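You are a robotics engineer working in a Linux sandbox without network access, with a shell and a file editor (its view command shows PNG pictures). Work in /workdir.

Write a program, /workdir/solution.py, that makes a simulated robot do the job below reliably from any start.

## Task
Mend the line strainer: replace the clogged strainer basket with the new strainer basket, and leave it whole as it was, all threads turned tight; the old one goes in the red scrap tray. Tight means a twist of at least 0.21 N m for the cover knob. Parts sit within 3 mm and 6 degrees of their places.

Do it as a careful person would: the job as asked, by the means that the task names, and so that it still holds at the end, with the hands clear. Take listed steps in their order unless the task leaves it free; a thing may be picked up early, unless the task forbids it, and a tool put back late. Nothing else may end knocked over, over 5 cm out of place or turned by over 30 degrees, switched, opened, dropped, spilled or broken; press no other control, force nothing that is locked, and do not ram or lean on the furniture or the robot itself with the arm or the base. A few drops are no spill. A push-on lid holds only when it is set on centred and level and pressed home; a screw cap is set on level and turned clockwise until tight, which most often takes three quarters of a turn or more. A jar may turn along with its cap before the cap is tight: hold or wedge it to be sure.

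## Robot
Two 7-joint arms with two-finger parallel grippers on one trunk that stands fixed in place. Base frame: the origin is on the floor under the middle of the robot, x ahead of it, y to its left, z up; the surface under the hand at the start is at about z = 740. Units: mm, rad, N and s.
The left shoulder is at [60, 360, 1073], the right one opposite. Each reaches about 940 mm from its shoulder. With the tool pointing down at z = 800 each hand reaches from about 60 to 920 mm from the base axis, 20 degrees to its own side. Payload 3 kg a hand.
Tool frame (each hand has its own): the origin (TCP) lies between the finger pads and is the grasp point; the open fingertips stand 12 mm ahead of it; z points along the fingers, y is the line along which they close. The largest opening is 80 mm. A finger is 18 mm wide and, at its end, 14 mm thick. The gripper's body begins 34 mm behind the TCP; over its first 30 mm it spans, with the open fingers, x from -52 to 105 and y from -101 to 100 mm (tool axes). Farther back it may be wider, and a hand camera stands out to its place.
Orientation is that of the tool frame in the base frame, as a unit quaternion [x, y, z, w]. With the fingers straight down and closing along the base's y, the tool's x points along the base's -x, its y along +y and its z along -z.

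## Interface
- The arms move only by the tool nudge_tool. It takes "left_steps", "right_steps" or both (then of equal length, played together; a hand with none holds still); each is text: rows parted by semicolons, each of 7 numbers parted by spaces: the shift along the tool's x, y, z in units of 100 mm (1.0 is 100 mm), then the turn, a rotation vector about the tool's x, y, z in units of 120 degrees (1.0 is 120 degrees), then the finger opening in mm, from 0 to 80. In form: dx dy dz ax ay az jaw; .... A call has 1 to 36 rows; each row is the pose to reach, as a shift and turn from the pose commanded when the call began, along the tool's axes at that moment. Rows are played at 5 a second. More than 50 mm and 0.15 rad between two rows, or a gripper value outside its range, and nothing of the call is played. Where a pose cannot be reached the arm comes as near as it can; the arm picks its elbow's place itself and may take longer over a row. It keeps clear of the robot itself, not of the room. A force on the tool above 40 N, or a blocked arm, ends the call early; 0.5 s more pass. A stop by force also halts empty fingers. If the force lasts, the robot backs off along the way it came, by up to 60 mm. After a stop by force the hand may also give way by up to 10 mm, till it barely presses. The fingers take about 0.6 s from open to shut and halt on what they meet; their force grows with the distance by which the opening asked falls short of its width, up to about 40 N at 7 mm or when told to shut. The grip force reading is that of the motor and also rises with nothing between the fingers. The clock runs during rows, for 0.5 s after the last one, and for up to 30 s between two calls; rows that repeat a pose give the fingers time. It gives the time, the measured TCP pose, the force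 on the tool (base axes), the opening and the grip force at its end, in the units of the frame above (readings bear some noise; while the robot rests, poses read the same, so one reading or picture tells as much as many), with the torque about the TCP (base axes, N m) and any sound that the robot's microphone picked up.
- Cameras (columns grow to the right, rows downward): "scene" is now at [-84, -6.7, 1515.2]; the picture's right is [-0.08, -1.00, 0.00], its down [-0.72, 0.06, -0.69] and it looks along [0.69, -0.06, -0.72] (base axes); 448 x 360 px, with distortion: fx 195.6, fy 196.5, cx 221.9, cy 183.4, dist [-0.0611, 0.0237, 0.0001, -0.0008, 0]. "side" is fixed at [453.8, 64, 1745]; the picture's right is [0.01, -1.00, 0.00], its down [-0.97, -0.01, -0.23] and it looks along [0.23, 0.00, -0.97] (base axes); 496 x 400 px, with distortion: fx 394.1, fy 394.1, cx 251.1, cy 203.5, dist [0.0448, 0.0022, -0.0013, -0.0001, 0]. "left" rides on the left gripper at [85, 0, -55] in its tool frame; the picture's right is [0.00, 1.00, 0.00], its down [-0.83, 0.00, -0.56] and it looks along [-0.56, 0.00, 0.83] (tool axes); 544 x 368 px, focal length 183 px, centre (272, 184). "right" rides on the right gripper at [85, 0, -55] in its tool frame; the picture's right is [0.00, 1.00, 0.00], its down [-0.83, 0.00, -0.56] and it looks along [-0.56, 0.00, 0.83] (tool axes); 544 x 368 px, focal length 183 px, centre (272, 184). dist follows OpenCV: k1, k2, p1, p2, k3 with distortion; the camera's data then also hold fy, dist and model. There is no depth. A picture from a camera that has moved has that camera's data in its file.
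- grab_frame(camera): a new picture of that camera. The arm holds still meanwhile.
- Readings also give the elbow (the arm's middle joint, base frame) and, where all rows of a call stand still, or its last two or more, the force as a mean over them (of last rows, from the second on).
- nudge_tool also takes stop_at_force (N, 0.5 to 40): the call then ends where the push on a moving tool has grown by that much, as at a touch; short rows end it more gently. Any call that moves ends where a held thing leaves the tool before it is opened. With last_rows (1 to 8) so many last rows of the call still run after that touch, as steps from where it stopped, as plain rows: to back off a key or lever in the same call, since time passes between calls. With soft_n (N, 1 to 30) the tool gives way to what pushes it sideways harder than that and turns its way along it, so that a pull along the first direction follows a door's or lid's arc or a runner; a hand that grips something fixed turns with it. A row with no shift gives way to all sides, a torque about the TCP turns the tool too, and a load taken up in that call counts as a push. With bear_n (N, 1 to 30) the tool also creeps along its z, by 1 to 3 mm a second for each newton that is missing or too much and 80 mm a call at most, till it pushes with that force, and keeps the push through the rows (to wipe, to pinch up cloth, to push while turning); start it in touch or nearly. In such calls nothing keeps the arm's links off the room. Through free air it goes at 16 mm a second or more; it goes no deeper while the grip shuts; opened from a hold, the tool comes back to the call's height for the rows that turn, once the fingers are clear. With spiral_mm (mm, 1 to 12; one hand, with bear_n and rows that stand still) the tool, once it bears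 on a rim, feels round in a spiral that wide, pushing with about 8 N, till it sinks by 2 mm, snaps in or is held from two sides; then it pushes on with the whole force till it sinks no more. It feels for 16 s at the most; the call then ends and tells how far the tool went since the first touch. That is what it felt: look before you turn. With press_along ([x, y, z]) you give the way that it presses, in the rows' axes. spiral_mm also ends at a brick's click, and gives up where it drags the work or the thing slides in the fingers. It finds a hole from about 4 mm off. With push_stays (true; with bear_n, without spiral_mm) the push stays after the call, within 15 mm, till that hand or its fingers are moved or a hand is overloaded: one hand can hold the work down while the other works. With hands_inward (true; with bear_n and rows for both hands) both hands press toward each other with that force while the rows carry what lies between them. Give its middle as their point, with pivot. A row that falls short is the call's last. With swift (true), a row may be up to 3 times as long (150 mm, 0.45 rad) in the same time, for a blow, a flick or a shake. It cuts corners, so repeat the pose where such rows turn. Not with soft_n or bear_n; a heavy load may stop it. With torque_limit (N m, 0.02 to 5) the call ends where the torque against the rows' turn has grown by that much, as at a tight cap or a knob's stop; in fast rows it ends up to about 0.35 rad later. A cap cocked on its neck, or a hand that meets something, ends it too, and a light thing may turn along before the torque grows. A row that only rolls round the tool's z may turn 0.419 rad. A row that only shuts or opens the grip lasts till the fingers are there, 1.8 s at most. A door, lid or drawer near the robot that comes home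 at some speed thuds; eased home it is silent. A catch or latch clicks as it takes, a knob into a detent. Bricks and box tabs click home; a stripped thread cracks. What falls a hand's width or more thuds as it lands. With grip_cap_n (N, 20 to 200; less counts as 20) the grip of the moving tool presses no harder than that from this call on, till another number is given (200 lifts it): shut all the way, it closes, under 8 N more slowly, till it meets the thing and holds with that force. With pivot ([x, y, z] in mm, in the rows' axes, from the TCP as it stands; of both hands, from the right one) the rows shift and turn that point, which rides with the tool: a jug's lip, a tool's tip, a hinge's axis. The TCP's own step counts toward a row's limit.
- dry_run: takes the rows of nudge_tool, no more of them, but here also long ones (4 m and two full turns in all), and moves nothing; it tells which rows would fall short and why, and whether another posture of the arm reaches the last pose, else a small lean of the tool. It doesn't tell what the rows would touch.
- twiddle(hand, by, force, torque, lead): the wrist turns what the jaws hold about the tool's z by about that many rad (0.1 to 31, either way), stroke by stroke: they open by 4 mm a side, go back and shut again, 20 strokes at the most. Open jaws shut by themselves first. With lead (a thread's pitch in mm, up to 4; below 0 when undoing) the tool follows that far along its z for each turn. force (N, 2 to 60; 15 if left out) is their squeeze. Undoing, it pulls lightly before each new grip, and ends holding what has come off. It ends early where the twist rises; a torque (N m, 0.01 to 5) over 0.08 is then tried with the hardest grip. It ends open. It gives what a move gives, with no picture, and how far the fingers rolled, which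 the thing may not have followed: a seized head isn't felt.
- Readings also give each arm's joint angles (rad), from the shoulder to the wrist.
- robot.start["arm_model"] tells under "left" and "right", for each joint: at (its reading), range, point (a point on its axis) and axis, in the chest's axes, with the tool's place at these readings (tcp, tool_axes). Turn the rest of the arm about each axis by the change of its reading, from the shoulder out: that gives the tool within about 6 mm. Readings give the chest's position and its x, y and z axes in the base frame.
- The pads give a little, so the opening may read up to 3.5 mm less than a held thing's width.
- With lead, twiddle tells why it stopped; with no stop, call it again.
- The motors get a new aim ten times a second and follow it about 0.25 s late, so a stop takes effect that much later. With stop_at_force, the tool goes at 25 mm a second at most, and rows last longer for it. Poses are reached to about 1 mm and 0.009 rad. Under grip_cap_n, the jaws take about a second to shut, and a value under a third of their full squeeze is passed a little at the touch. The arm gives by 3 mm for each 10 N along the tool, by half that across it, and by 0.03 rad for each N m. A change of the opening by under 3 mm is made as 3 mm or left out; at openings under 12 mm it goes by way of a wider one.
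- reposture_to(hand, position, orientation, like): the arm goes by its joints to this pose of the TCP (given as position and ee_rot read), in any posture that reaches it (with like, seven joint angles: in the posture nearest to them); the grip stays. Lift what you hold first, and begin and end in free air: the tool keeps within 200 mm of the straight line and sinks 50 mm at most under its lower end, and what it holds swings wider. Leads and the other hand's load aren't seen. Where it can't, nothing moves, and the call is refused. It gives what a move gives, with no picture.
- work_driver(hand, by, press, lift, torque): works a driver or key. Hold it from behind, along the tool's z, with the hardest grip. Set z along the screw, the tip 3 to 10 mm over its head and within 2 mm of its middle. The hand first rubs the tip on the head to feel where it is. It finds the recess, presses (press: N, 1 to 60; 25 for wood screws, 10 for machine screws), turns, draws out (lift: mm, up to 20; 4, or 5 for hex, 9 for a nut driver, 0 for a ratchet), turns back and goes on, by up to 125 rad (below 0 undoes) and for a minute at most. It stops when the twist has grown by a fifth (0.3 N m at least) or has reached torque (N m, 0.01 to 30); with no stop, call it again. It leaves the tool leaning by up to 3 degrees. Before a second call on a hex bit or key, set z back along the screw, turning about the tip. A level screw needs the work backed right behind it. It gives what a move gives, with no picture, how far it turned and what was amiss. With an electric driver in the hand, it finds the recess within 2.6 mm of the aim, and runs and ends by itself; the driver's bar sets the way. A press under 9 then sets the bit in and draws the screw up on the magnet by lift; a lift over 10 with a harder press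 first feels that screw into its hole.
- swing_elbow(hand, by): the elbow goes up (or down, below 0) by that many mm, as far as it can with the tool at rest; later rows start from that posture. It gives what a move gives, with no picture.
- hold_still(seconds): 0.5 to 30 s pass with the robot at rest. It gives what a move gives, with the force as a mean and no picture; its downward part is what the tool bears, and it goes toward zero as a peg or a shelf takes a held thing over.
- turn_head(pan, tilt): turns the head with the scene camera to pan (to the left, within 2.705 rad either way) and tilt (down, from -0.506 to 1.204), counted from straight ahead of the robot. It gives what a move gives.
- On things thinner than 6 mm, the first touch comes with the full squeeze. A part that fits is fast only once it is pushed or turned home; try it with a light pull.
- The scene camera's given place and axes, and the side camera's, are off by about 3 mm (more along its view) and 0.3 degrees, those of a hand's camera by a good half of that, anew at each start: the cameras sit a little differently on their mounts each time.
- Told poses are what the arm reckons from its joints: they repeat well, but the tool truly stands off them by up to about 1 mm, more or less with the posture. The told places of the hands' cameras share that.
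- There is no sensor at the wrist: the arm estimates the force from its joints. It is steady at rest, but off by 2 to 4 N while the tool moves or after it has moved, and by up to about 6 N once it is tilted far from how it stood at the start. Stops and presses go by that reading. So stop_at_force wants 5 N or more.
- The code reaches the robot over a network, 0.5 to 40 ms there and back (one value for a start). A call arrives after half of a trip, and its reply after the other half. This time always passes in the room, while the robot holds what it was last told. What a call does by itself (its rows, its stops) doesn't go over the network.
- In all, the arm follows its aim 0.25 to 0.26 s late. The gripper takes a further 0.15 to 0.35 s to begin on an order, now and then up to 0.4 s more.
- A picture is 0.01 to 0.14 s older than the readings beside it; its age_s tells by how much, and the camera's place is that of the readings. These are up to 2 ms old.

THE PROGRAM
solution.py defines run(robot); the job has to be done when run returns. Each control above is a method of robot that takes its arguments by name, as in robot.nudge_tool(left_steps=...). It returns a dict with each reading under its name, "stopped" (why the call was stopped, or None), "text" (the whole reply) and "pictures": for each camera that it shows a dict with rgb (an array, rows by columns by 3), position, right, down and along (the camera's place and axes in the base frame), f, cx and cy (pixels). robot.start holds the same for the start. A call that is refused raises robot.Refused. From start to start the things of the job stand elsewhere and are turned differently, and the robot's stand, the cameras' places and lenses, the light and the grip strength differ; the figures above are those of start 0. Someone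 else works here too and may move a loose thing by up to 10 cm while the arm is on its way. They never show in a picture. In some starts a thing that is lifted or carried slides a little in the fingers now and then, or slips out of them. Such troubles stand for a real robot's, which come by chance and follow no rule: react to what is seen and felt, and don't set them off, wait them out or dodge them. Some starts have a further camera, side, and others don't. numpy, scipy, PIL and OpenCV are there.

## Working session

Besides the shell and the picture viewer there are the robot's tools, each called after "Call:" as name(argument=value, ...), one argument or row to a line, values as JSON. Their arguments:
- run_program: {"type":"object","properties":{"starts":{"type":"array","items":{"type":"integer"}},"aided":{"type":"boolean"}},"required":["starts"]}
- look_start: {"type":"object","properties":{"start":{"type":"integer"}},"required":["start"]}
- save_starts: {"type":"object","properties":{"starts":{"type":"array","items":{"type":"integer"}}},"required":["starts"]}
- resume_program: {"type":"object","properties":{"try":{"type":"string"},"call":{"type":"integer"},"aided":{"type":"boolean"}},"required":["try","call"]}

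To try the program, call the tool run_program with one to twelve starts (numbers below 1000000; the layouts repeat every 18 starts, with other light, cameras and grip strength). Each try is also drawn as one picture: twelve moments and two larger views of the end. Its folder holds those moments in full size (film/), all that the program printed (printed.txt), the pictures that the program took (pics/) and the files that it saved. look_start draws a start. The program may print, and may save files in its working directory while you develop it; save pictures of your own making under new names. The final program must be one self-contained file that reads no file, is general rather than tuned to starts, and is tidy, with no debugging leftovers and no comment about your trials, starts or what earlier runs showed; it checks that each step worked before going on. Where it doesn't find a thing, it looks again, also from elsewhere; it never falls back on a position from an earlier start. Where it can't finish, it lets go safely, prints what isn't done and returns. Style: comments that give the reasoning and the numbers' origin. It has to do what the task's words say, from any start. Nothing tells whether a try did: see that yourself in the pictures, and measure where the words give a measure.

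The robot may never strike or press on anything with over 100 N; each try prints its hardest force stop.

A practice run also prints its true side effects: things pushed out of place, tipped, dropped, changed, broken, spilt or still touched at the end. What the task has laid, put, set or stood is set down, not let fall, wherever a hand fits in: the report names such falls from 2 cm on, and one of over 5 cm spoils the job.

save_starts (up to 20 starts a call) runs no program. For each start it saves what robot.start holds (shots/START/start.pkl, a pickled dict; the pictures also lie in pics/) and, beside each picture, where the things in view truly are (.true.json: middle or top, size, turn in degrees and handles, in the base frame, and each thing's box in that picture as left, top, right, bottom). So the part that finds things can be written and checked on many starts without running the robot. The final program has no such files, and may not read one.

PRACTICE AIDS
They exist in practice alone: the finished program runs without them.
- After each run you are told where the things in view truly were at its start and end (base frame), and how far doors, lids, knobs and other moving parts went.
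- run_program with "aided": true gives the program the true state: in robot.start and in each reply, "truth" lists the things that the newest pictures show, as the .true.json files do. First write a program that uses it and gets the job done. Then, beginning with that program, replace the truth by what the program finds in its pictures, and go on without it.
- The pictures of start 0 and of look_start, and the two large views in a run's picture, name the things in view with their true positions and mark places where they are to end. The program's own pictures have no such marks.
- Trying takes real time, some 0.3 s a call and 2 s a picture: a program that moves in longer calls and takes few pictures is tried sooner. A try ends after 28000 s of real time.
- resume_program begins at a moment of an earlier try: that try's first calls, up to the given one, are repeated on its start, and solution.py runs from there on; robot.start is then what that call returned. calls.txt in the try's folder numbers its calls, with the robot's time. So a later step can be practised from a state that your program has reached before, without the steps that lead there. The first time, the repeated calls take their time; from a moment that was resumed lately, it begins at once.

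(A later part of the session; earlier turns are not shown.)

Call:
run_program(
  starts=[424,425,426,427,428,429,430,431,432,433,434,435],
)

```text
start 424: the program ran to its end; ended at 787 s after 414 calls; force stops 0; side effects: none; picture: runs/050_start424/film.png
truly, at the start (base frame, mm): new strainer basket middle [703.0, 274.0, 789.0], turned 92.0 degrees; strainer cover middle [720.0, 50.0, 853.0], turned -90.0 degrees; cover knob middle [720.0, 108.0, 852.0], turned -90.0 degrees; cover knob middle [720.0, -8.0, 852.0], turned -90.0 degrees; red scrap tray top [633.0, -167.0, 744.0], turned -85.0 degrees; red scrap tray middle [633.0, -167.0, 755.0], turned -85.0 degrees; strainer housing middle [720.0, 50.0, 799.0], turned -90.0 degrees
truly, at the end (base frame, mm): new strainer basket middle [718.0, 51.0, 811.0], turned 76.0 degrees; strainer cover middle [718.0, 50.0, 853.0], turned -91.0 degrees; cover knob middle [720.0, 108.0, 852.0], turned -92.0 degrees; cover knob middle [718.0, -8.0, 852.0], turned -8.0 degrees; clogged strainer basket middle [631.0, -167.0, 793.0], turned -100.0 degrees; red scrap tray top [633.0, -167.0, 744.0], turned -85.0 degrees; red scrap tray middle [633.0, -167.0, 755.0], turned -85.0 degrees
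Done: take off the first knob
Done: take off the second knob
Done: take off the cover
Done: put the clogged basket in the scrap tray
Done: put the new basket in the housing
Done: put the cover back
A knob is tight at 0.31 N m.
Done: screw the second knob tight
A knob is tight at 0.30 N m.
Done: screw the first knob tight
Done: see that the clogged basket is still in the tray

start 425: the program ran to its end; ended at 856 s after 445 calls; force stops 0; side effects: none; picture: runs/050_start425/film.png
truly, at the start (base frame, mm): new strainer basket middle [588.0, 53.0, 789.0], turned 5.0 degrees; strainer cover middle [720.0, 50.0, 853.0], turned -90.0 degrees; cover knob middle [720.0, 108.0, 852.0], turned -90.0 degrees; cover knob middle [720.0, -8.0, 852.0], turned -90.0 degrees; red scrap tray top [708.0, -135.0, 744.0], turned -96.0 degrees; red scrap tray middle [708.0, -135.0, 755.0], turned -96.0 degrees; strainer housing middle [720.0, 50.0, 799.0], turned -90.0 degrees
truly, at the end (base frame, mm): new strainer basket middle [718.0, 48.0, 811.0], turned -9.0 degrees; strainer cover middle [719.0, 48.0, 853.0], turned -90.0 degrees; cover knob middle [718.0, 106.0, 852.0], turned -21.0 degrees; cover knob middle [720.0, -10.0, 852.0], turned -4.0 degrees; clogged strainer basket middle [706.0, -135.0, 793.0], turned -96.0 degrees; red scrap tray top [708.0, -135.0, 744.0], turned -96.0 degrees
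Done: take off the first knob
Done: take off the second knob
Done: take off the cover
Done: put the clogged basket in the scrap tray
Done: put the new basket in the housing
Done: put the cover back
A knob is tight at 0.43 N m.
Done: screw the second knob tight
A knob is tight at 0.29 N m.
Done: screw the first knob tight
Done: see that the clogged basket is still in the tray

start 426: the program ran to its end; ended at 888 s after 454 calls; force stops 0; side effects: none; picture: runs/050_start426/film.png
truly, at the start (base frame, mm): new strainer basket middle [649.0, 59.0, 789.0], turned -154.0 degrees; strainer cover middle [770.0, 100.0, 853.0], turned -90.0 degrees; cover knob middle [770.0, 158.0, 852.0], turned -90.0 degrees; cover knob middle [770.0, 42.0, 852.0], turned -90.0 degrees; red scrap tray top [854.0, -129.0, 744.0], turned -101.0 degrees; strainer housing middle [770.0, 100.0, 799.0], turned -90.0 degrees
truly, at the end (base frame, mm): new strainer basket middle [767.0, 99.0, 811.0], turned -141.0 degrees; strainer cover middle [768.0, 99.0, 853.0], turned -91.0 degrees; cover knob middle [769.0, 157.0, 852.0], turned -18.0 degrees; cover knob middle [767.0, 41.0, 852.0], turned -57.0 degrees; clogged strainer basket middle [853.0, -129.0, 793.0], turned -101.0 degrees; red scrap tray top [854.0, -129.0, 744.0], turned -101.0 degrees
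Done: take off the first knob
Done: take off the second knob
Done: take off the cover
Done: put the clogged basket in the scrap tray
Done: put the new basket in the housing
Trying again: the cover slipped out of the fingers
Done: put the cover back
A knob is tight at 0.30 N m.
Done: screw the second knob tight
A knob is tight at 0.31 N m.
Done: screw the first knob tight
Done: see that the clogged basket is still in the tray

start 427: the program ran to its end; ended at 838 s after 448 calls; force stops 0; side effects: none; picture: runs/050_start427/film.png
truly, at the start (base frame, mm): new strainer basket middle [823.0, 193.0, 789.0], turned -37.0 degrees; strainer cover middle [770.0, 0.0, 853.0], turned -90.0 degrees; cover knob middle [770.0, 58.0, 852.0], turned -90.0 degrees; cover knob middle [770.0, -58.0, 852.0], turned -90.0 degrees; red scrap tray top [763.0, -234.0, 744.0], turned -125.0 degrees; red scrap tray middle [763.0, -234.0, 755.0], turned -125.0 degrees; strainer housing middle [770.0, 0.0, 799.0], turned -90.0 degrees
truly, at the end (base frame, mm): new strainer basket middle [769.0, 1.0, 811.0], turned -51.0 degrees; strainer cover middle [769.0, -1.0, 853.0], turned -90.0 degrees; cover knob middle [769.0, 58.0, 852.0], turned -17.0 degrees; cover knob middle [769.0, -58.0, 852.0], turned -18.0 degrees; clogged strainer basket middle [763.0, -235.0, 793.0], turned -110.0 degrees; red scrap tray top [763.0, -234.0, 744.0], turned -125.0 degrees; red scrap tray middle [763.0, -234.0, 755.0], turned -125.0 degrees
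Done: take off the first knob
Done: take off the second knob
Done: take off the cover
Done: put the clogged basket in the scrap tray
Done: put the new basket in the housing
Done: put the cover back
A knob is tight at 0.41 N m.
Done: screw the second knob tight
A knob is tight at 0.31 N m.
Done: screw the first knob tight
Done: see that the clogged basket is still in the tray

start 428: the program ran to its end; ended at 740 s after 403 calls; force stops 0; side effects: none; picture: runs/050_start428/film.png
truly, at the start (base frame, mm): new strainer basket middle [680.0, 279.0, 789.0], turned 127.0 degrees; strainer cover middle [720.0, 150.0, 853.0], turned -90.0 degrees; cover knob middle [720.0, 208.0, 852.0], turned -90.0 degrees; cover knob middle [720.0, 92.0, 852.0], turned -90.0 degrees; red scrap tray top [689.0, -63.0, 744.0], turned -117.0 degrees; red scrap tray middle [689.0, -63.0, 755.0], turned -117.0 degrees; strainer housing middle [720.0, 150.0, 799.0], turned -90.0 degrees; leaflet middle [943.0, 65.0, 873.0], turned -87.0 degrees
truly, at the end (base frame, mm): new strainer basket middle [719.0, 151.0, 811.0], turned 111.0 degrees; strainer cover middle [720.0, 150.0, 853.0], turned -91.0 degrees; cover knob middle [720.0, 208.0, 852.0], turned -17.0 degrees; cover knob middle [719.0, 92.0, 852.0], turned -4.0 degrees; clogged strainer basket middle [688.0, -63.0, 793.0], turned -102.0 degrees; red scrap tray top [689.0, -63.0, 744.0], turned -117.0 degrees
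Done: take off the first knob
Done: take off the second knob
Done: take off the cover
Done: put the clogged basket in the scrap tray
Done: put the new basket in the housing
Done: put the cover back
A knob is tight at 0.38 N m.
Done: screw the second knob tight
A knob is tight at 0.35 N m.
Done: screw the first knob tight
Done: see that the clogged basket is still in the tray

start 429: the program ran to its end; ended at 878 s after 480 calls; force stops 0; side effects: none; picture: runs/050_start429/film.png
truly, at the start (base frame, mm): new strainer basket middle [618.0, 11.0, 789.0], turned -114.0 degrees; strainer cover middle [720.0, 0.0, 853.0], turned -90.0 degrees; cover knob middle [720.0, 58.0, 852.0], turned -90.0 degrees; cover knob middle [720.0, -58.0, 852.0], turned -90.0 degrees; red scrap tray top [717.0, -205.0, 744.0], turned -72.0 degrees; strainer housing middle [720.0, 0.0, 799.0], turned -90.0 degrees; red scrap tray middle [717.0, -205.0, 755.0], turned -72.0 degrees
truly, at the end (base frame, mm): new strainer basket middle [718.0, -1.0, 811.0], turned -114.0 degrees; strainer cover middle [719.0, -1.0, 853.0], turned -91.0 degrees; cover knob middle [719.0, 58.0, 852.0], turned -31.0 degrees; cover knob middle [719.0, -58.0, 852.0], turned -4.0 degrees; clogged strainer basket middle [716.0, -206.0, 793.0], turned -103.0 degrees; red scrap tray top [717.0, -205.0, 744.0], turned -72.0 degrees; red scrap tray middle [717.0, -205.0, 755.0], turned -72.0 degrees
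Done: take off the first knob
Done: take off the second knob
Done: take off the cover
Done: put the clogged basket in the scrap tray
Done: put the new basket in the housing
Done: put the cover back
A knob is tight at 0.33 N m.
Done: screw the second knob tight
A knob is tight at 0.36 N m.
Done: screw the first knob tight
Done: see that the clogged basket is still in the tray

start 430: the program ran to its end; ended at 795 s after 419 calls; force stops 0; side effects: none; picture: runs/050_start430/film.png
truly, at the start (base frame, mm): new strainer basket middle [537.0, 43.0, 789.0], turned 54.0 degrees; strainer cover middle [720.0, 50.0, 853.0], turned -90.0 degrees; cover knob middle [720.0, 108.0, 852.0], turned -90.0 degrees; cover knob middle [720.0, -8.0, 852.0], turned -90.0 degrees; red scrap tray top [794.0, -183.0, 744.0], turned -86.0 degrees; strainer housing middle [720.0, 50.0, 799.0], turned -90.0 degrees; red scrap tray middle [794.0, -183.0, 755.0], turned -86.0 degrees
truly, at the end (base frame, mm): new strainer basket middle [718.0, 49.0, 811.0], turned 39.0 degrees; strainer cover middle [719.0, 49.0, 853.0], turned -91.0 degrees; cover knob middle [720.0, 108.0, 852.0], turned -34.0 degrees; cover knob middle [719.0, -8.0, 852.0], turned -4.0 degrees; clogged strainer basket middle [793.0, -183.0, 793.0], turned -101.0 degrees; red scrap tray top [794.0, -183.0, 744.0], turned -86.0 degrees
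Done: take off the first knob
Done: take off the second knob
Done: take off the cover
Done: put the clogged basket in the scrap tray
Done: put the new basket in the housing
Done: put the cover back
A knob is tight at 0.37 N m.
Done: screw the second knob tight
A knob is tight at 0.37 N m.
Done: screw the first knob tight
Done: see that the clogged basket is still in the tray

start 431: the program ran to its end; ended at 802 s after 424 calls; force stops 0; side effects: none; picture: runs/050_start431/film.png
truly, at the start (base frame, mm): new strainer basket middle [850.0, 140.0, 789.0], turned 130.0 degrees; strainer cover middle [720.0, 0.0, 853.0], turned -90.0 degrees; cover knob middle [720.0, 58.0, 852.0], turned -90.0 degrees; cover knob middle [720.0, -58.0, 852.0], turned -90.0 degrees; red scrap tray top [804.0, -234.0, 744.0], turned -62.0 degrees; strainer housing middle [720.0, 0.0, 799.0], turned -90.0 degrees
truly, at the end (base frame, mm): new strainer basket middle [718.0, 0.0, 811.0], turned 115.0 degrees; strainer cover middle [719.0, -1.0, 853.0], turned -91.0 degrees; cover knob middle [720.0, 57.0, 852.0], turned -39.0 degrees; cover knob middle [718.0, -59.0, 852.0], turned -27.0 degrees; clogged strainer basket middle [801.0, -234.0, 793.0], turned -108.0 degrees; red scrap tray top [804.0, -234.0, 744.0], turned -62.0 degrees
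Done: take off the first knob
Done: take off the second knob
Done: take off the cover
Done: put the clogged basket in the scrap tray
Done: put the new basket in the housing
Done: put the cover back
A knob is tight at 0.39 N m.
Done: screw the second knob tight
A knob is tight at 0.44 N m.
Done: screw the first knob tight
Done: see that the clogged basket is still in the tray

start 432: the program ran to its end; ended at 800 s after 432 calls; force stops 1, the hardest at 40 N; side effects: none; picture: runs/050_start432/film.png
truly, at the start (base frame, mm): new strainer basket middle [595.0, 159.0, 789.0], turned 168.0 degrees; strainer cover middle [720.0, 50.0, 853.0], turned -90.0 degrees; cover knob middle [720.0, 108.0, 852.0], turned -90.0 degrees; cover knob middle [720.0, -8.0, 852.0], turned -90.0 degrees; red scrap tray top [704.0, -138.0, 744.0], turned -111.0 degrees; red scrap tray middle [704.0, -138.0, 755.0], turned -111.0 degrees; strainer housing middle [720.0, 50.0, 799.0], turned -90.0 degrees
truly, at the end (base frame, mm): new strainer basket middle [718.0, 48.0, 811.0], turned 153.0 degrees; strainer cover middle [720.0, 48.0, 853.0], turned -91.0 degrees; cover knob middle [720.0, 106.0, 852.0], turned -16.0 degrees; cover knob middle [718.0, -10.0, 852.0], turned -19.0 degrees; clogged strainer basket middle [705.0, -139.0, 793.0], turned -97.0 degrees; red scrap tray top [704.0, -138.0, 744.0], turned -111.0 degrees
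Done: take off the first knob
Done: take off the second knob
Done: take off the cover
Done: put the clogged basket in the scrap tray
Done: put the new basket in the housing
Done: put the cover back
A knob is tight at 0.35 N m.
Done: screw the second knob tight
A knob is tight at 0.41 N m.
Done: screw the first knob tight
Done: see that the clogged basket is still in the tray

start 433: the program ran to its end; ended at 862 s after 459 calls; force stops 0; side effects: none; picture: runs/050_start433/film.png
truly, at the start (base frame, mm): new strainer basket middle [541.0, 130.0, 789.0], turned 115.0 degrees; strainer cover middle [720.0, 100.0, 853.0], turned -90.0 degrees; cover knob middle [720.0, 158.0, 852.0], turned -90.0 degrees; cover knob middle [720.0, 42.0, 852.0], turned -90.0 degrees; red scrap tray top [610.0, -143.0, 744.0], turned -117.0 degrees; red scrap tray middle [610.0, -143.0, 755.0], turned -117.0 degrees; strainer housing middle [720.0, 100.0, 799.0], turned -90.0 degrees
truly, at the end (base frame, mm): new strainer basket middle [720.0, 101.0, 811.0], turned 128.0 degrees; strainer cover middle [722.0, 100.0, 853.0], turned -91.0 degrees; cover knob middle [722.0, 158.0, 852.0], turned -13.0 degrees; cover knob middle [720.0, 42.0, 852.0], turned -6.0 degrees; clogged strainer basket middle [609.0, -142.0, 793.0], turned -118.0 degrees; red scrap tray top [610.0, -143.0, 744.0], turned -117.0 degrees; red scrap tray middle [610.0, -143.0, 755.0], turned -117.0 degrees
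Done: take off the first knob
Done: take off the second knob
Done: take off the cover
Done: put the clogged basket in the scrap tray
Done: put the new basket in the housing
Done: put the cover back
A knob is tight at 0.29 N m.
Done: screw the second knob tight
A knob is tight at 0.40 N m.
Done: screw the first knob tight
Done: see that the clogged basket is still in the tray

start 434: the program ran to its end; ended at 854 s after 491 calls; force stops 0; side effects: none; picture: runs/050_start434/film.png
truly, at the start (base frame, mm): new strainer basket middle [577.0, 142.0, 789.0], turned 175.0 degrees; strainer cover middle [770.0, 150.0, 853.0], turned -90.0 degrees; cover knob middle [770.0, 208.0, 852.0], turned -90.0 degrees; cover knob middle [770.0, 92.0, 852.0], turned -90.0 degrees; red scrap tray top [642.0, -65.0, 744.0], turned -59.0 degrees; red scrap tray middle [642.0, -65.0, 755.0], turned -59.0 degrees; strainer housing middle [770.0, 150.0, 799.0], turned -90.0 degrees
truly, at the end (base frame, mm): new strainer basket middle [769.0, 150.0, 811.0], turned -170.0 degrees; strainer cover middle [770.0, 150.0, 853.0], turned -91.0 degrees; cover knob middle [770.0, 208.0, 852.0], turned -39.0 degrees; cover knob middle [769.0, 92.0, 852.0], turned -13.0 degrees; clogged strainer basket middle [641.0, -64.0, 793.0], turned -105.0 degrees; red scrap tray top [642.0, -65.0, 744.0], turned -59.0 degrees
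Done: take off the first knob
Done: take off the second knob
Done: take off the cover
Done: put the clogged basket in the scrap tray
Done: put the new basket in the housing
Done: put the cover back
A knob is tight at 0.33 N m.
Done: screw the second knob tight
A knob is tight at 0.34 N m.
Done: screw the first knob tight
Done: see that the clogged basket is still in the tray

start 435: the program ran to its end; ended at 863 s after 470 calls; force stops 0; side effects: none; picture: runs/050_start435/film.png
truly, at the start (base frame, mm): new strainer basket middle [843.0, 272.0, 789.0], turned 7.0 degrees; strainer cover middle [720.0, 50.0, 853.0], turned -90.0 degrees; cover knob middle [720.0, 108.0, 852.0], turned -90.0 degrees; cover knob middle [720.0, -8.0, 852.0], turned -90.0 degrees; red scrap tray top [614.0, -164.0, 744.0], turned -87.0 degrees; red scrap tray middle [614.0, -164.0, 755.0], turned -87.0 degrees; strainer housing middle [720.0, 50.0, 799.0], turned -90.0 degrees
truly, at the end (base frame, mm): new strainer basket middle [718.0, 50.0, 811.0], turned -23.0 degrees; strainer cover middle [719.0, 50.0, 853.0], turned -90.0 degrees; cover knob middle [719.0, 108.0, 852.0], turned -24.0 degrees; cover knob middle [719.0, -8.0, 852.0], turned -1.0 degrees; clogged strainer basket middle [612.0, -164.0, 793.0], turned -103.0 degrees; red scrap tray top [614.0, -164.0, 744.0], turned -87.0 degrees; red scrap tray middle [614.0, -164.0, 755.0], turned -87.0 degrees
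Done: take off the first knob
Done: take off the second knob
Done: take off the cover
Done: put the clogged basket in the scrap tray
Done: put the new basket in the housing
Trying again: the cover slipped out of the fingers
Done: put the cover back
A knob is tight at 0.33 N m.
Done: screw the second knob tight
A knob is tight at 0.28 N m.
Done: screw the first knob tight
Done: see that the clogged basket is still in the tray
```

```bash
cd /workdir && cat dev/tw2.py && cat mk.sh && ls runs/050_start424 && cat runs/050_start424/printed.txt | head -30 && tail -75 runs/050_start424/calls.txt | cut -c1-200
```

```text
import re,sys,glob,numpy as np
for run in sorted(glob.glob('/workdir/runs/%s_*'%sys.argv[1])):
    L=open(run+'/log.txt').read().split('\n'); rows={}
    for l,t in zip(L[::2],L[1::2]):
        n=int(l.split()[0]); p=np.array(eval(re.search(r' p(\[[^]]*\])',l)[1])); T=eval(re.search(r' T(\[[^]]*\])',l)[1])[2]
        K=[(np.array(eval(a)),int(b)) for a,b in re.findall(r'covnob(\[[^]]*\]) y(-?\d+)',t)]; H=re.search(r'strver\[[^]]*\] y(-?\d+)',t)
        if not K: continue
        k=min(K,key=lambda k:np.linalg.norm(k[0]-p)); rows[n]=(k[0],k[1]-(int(H[1]) if H else -90),T,l,float(re.search(r' w([0-9.]+)',l)[1]))
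    O=open(run+'/out.txt').read().split('\n'); out=[]; n0=None
    for o in O:
        if 'let go knob' in o: n0=int(o[1:].split()[0])
        if 'twist' in o: nt=int(o[1:].split()[0]); z=float(o.split('zero')[1].split()[0])
        if 'A knob is tight' in o:
            n1=int(o[1:].split()[0]); y0=rows[min(n for n in rows if n>=n0+2)][1]; y1=rows[max(n for n in rows if n<=n1)][1]
            last=[rows[n] for n in range(nt-7,nt+1) if n in rows and rows[n][4]<34]
            out.append('past %d told %s last %s'%((y0-y1+90)%360-90,o.split()[-3],' '.join('%d'%(100*(r[2]-z)) for r in last)))
    print(run[-3:],' | '.join(out))
#!/bin/bash
cd /workdir; cat dev/p0_head.py dev/p1_shape.py dev/p2_view.py dev/p3_parts.py dev/p4_arm.py dev/p5_job.py > solution.py
for h in "$@"; do cat dev/$h.py >> solution.py; done
python3 -m pyflakes solution.py 2>/dev/null; python3 -m py_compile solution.py; wc -l solution.py
calls.txt
film
film.png
pics
printed.txt
solution.py
Done: take off the first knob
Done: take off the second knob
Done: take off the cover
Done: put the clogged basket in the scrap tray
Done: put the new basket in the housing
Done: put the cover back
A knob is tight at 0.31 N m.
Done: screw the second knob tight
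A knob is tight at 0.30 N m.
Done: screw the first knob tight
Done: see that the clogged basket is still in the tray
340 663.8 s nudge_tool
341 667.5 s nudge_tool
342 668.6 s nudge_tool
343 669.8 s nudge_tool
344 673.9 s nudge_tool
345 676.1 s nudge_tool
346 679.8 s nudge_tool
347 681.0 s nudge_tool
348 682.1 s nudge_tool
349 685.4 s nudge_tool
350 686.6 s nudge_tool
351 690.3 s nudge_tool
352 691.4 s nudge_tool
353 692.5 s nudge_tool
354 693.7 s nudge_tool
355 694.6 s nudge_tool
356 695.5 s nudge_tool
357 696.5 s nudge_tool
358 697.4 s nudge_tool
359 698.3 s nudge_tool
360 706.0 s nudge_tool
361 707.1 s nudge_tool
362 710.9 s nudge_tool
363 712.0 s nudge_tool
364 713.1 s nudge_tool
365 714.0 s nudge_tool
366 715.0 s nudge_tool
367 715.9 s nudge_tool
368 716.8 s nudge_tool
369 717.8 s nudge_tool
370 718.7 s nudge_tool
371 719.6 s nudge_tool
372 720.5 s nudge_tool
373 730.0 s nudge_tool
374 731.2 s nudge_tool
375 734.9 s nudge_tool
376 736.0 s nudge_tool
377 737.1 s nudge_tool
378 738.1 s nudge_tool
379 739.0 s nudge_tool
380 740.1 s nudge_tool
381 741.1 s nudge_tool
382 742.1 s nudge_tool
383 743.1 s nudge_tool
384 744.0 s nudge_tool
385 744.9 s nudge_tool
386 745.9 s nudge_tool
387 746.8 s nudge_tool
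388 747.7 s nudge_tool
389 748.6 s nudge_tool
390 749.8 s nudge_tool
391 750.7 s nudge_tool
392 751.6 s nudge_tool
393 752.7 s nudge_tool
394 753.6 s nudge_tool
395 754.6 s nudge_tool
396 755.5 s nudge_tool
397 756.6 s nudge_tool
398 757.5 s nudge_tool
399 758.4 s nudge_tool
400 759.4 s nudge_tool
401 760.3 s nudge_tool
402 761.2 s nudge_tool
403 762.1 s nudge_tool
404 763.1 s nudge_tool
405 764.2 s nudge_tool
406 765.8 s nudge_tool
407 765.8 s grab_frame
408 772.2 s nudge_tool
409 772.2 s grab_frame
410 779.1 s nudge_tool
411 782.5 s nudge_tool
412 783.8 s nudge_tool
413 783.8 s grab_frame
414 787.3 s nudge_tool
```

View /workdir/runs/050_start424/film.png

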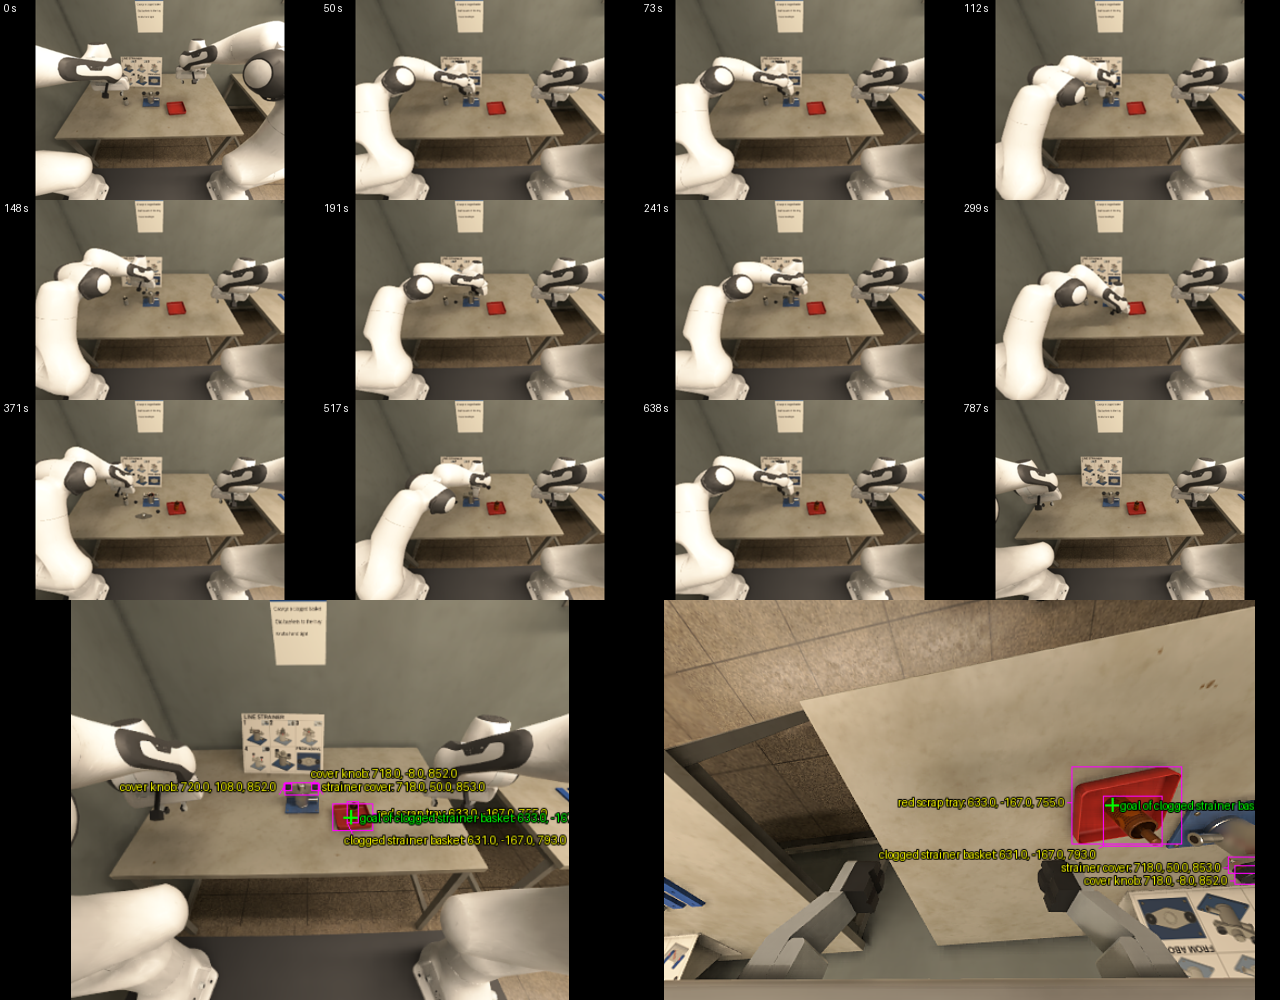

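View /workdir/runs/050_start435/film.png

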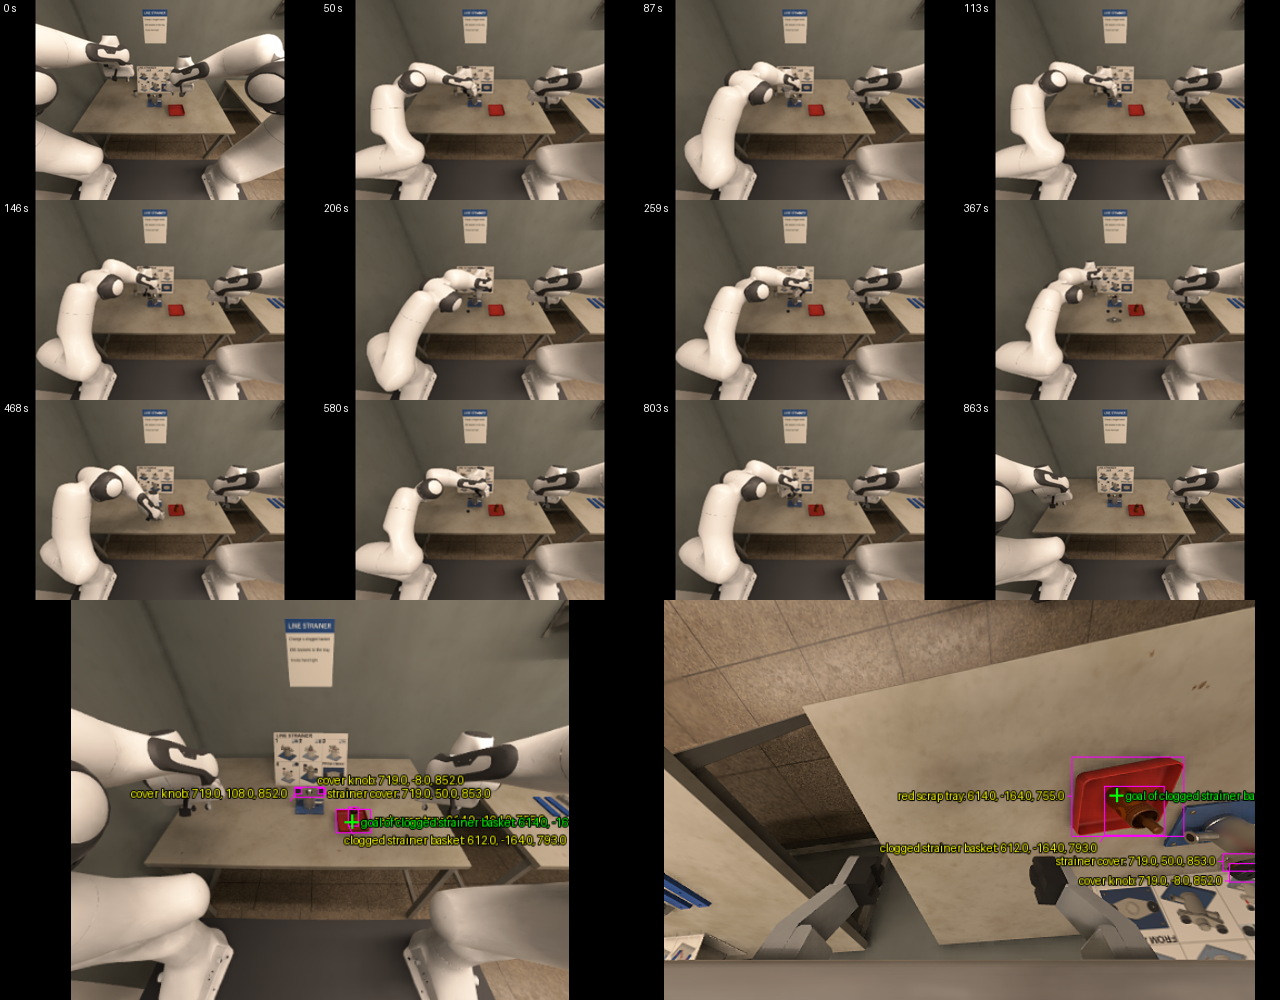

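View /workdir/runs/050_start426/film.png

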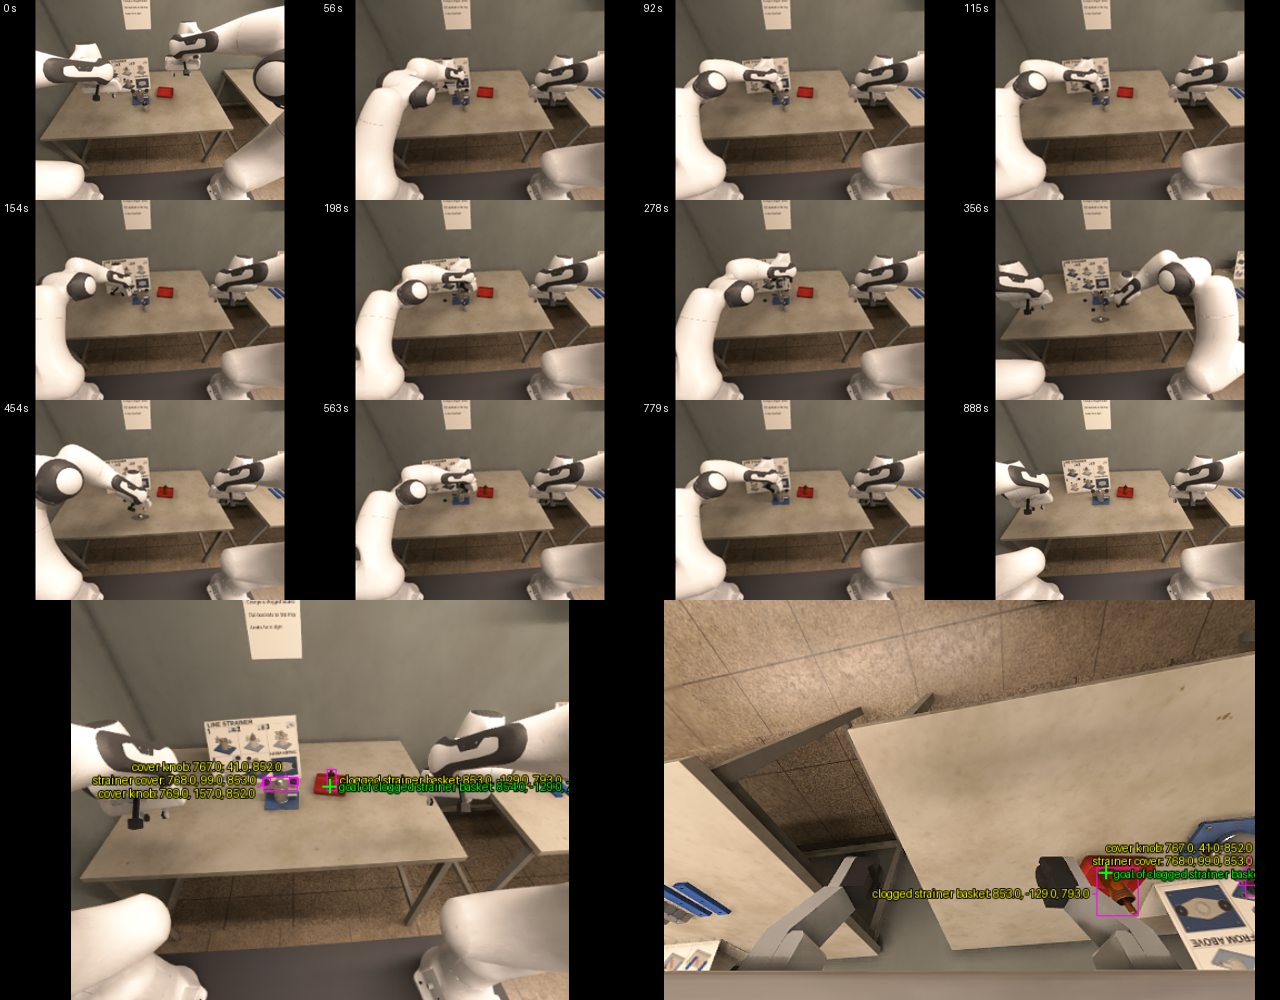

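View /workdir/runs/050_start432/film.png

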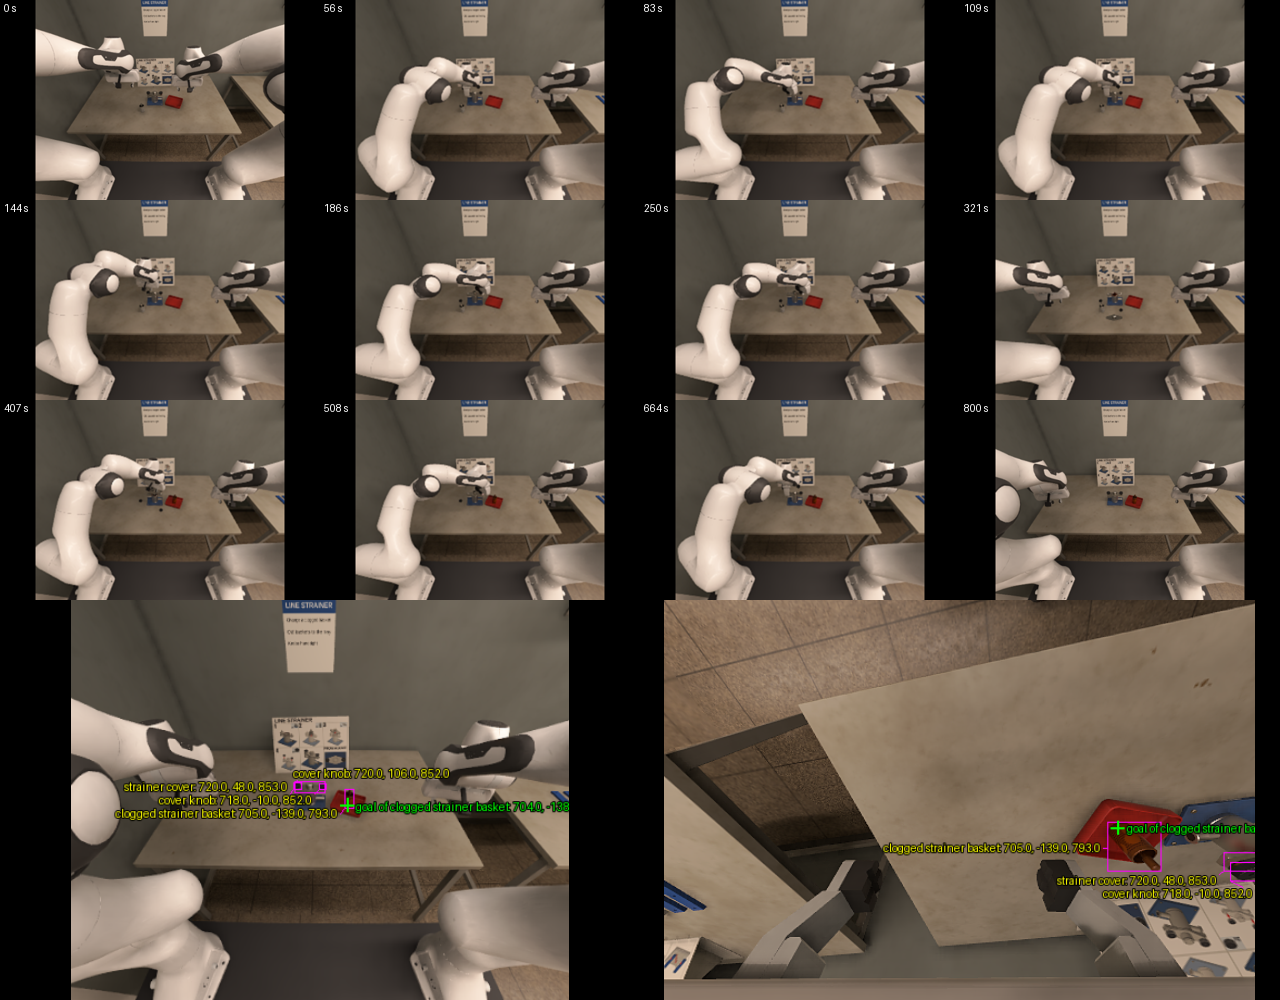

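```bash
cd /workdir && cmp solution.py runs/050_start435/solution.py && echo "final = tested" && grep -n -i -E "truth|open\(['\"]|pickle|start ?[0-9]{2,}|debug|TODO" solution.py; cat runs/04[45]_start4*/printed.txt runs/050_start4*/printed.txt | grep -v -E "^Done" | sed 's/at 0\.[0-9]* N m/at X/' | sort | uniq -c; cat runs/04[45]_start4*/printed.txt runs/050_start4*/printed.txt | grep -o "tight at [0-9.]*" | sort | sed -n '1p;$p'
```

```text
final = tested
     72 A knob is tight at X.
      1 Trying again: the clogged basket slipped out of the fingers
      3 Trying again: the cover slipped out of the fingers
tight at 0.26
tight at 0.47
```

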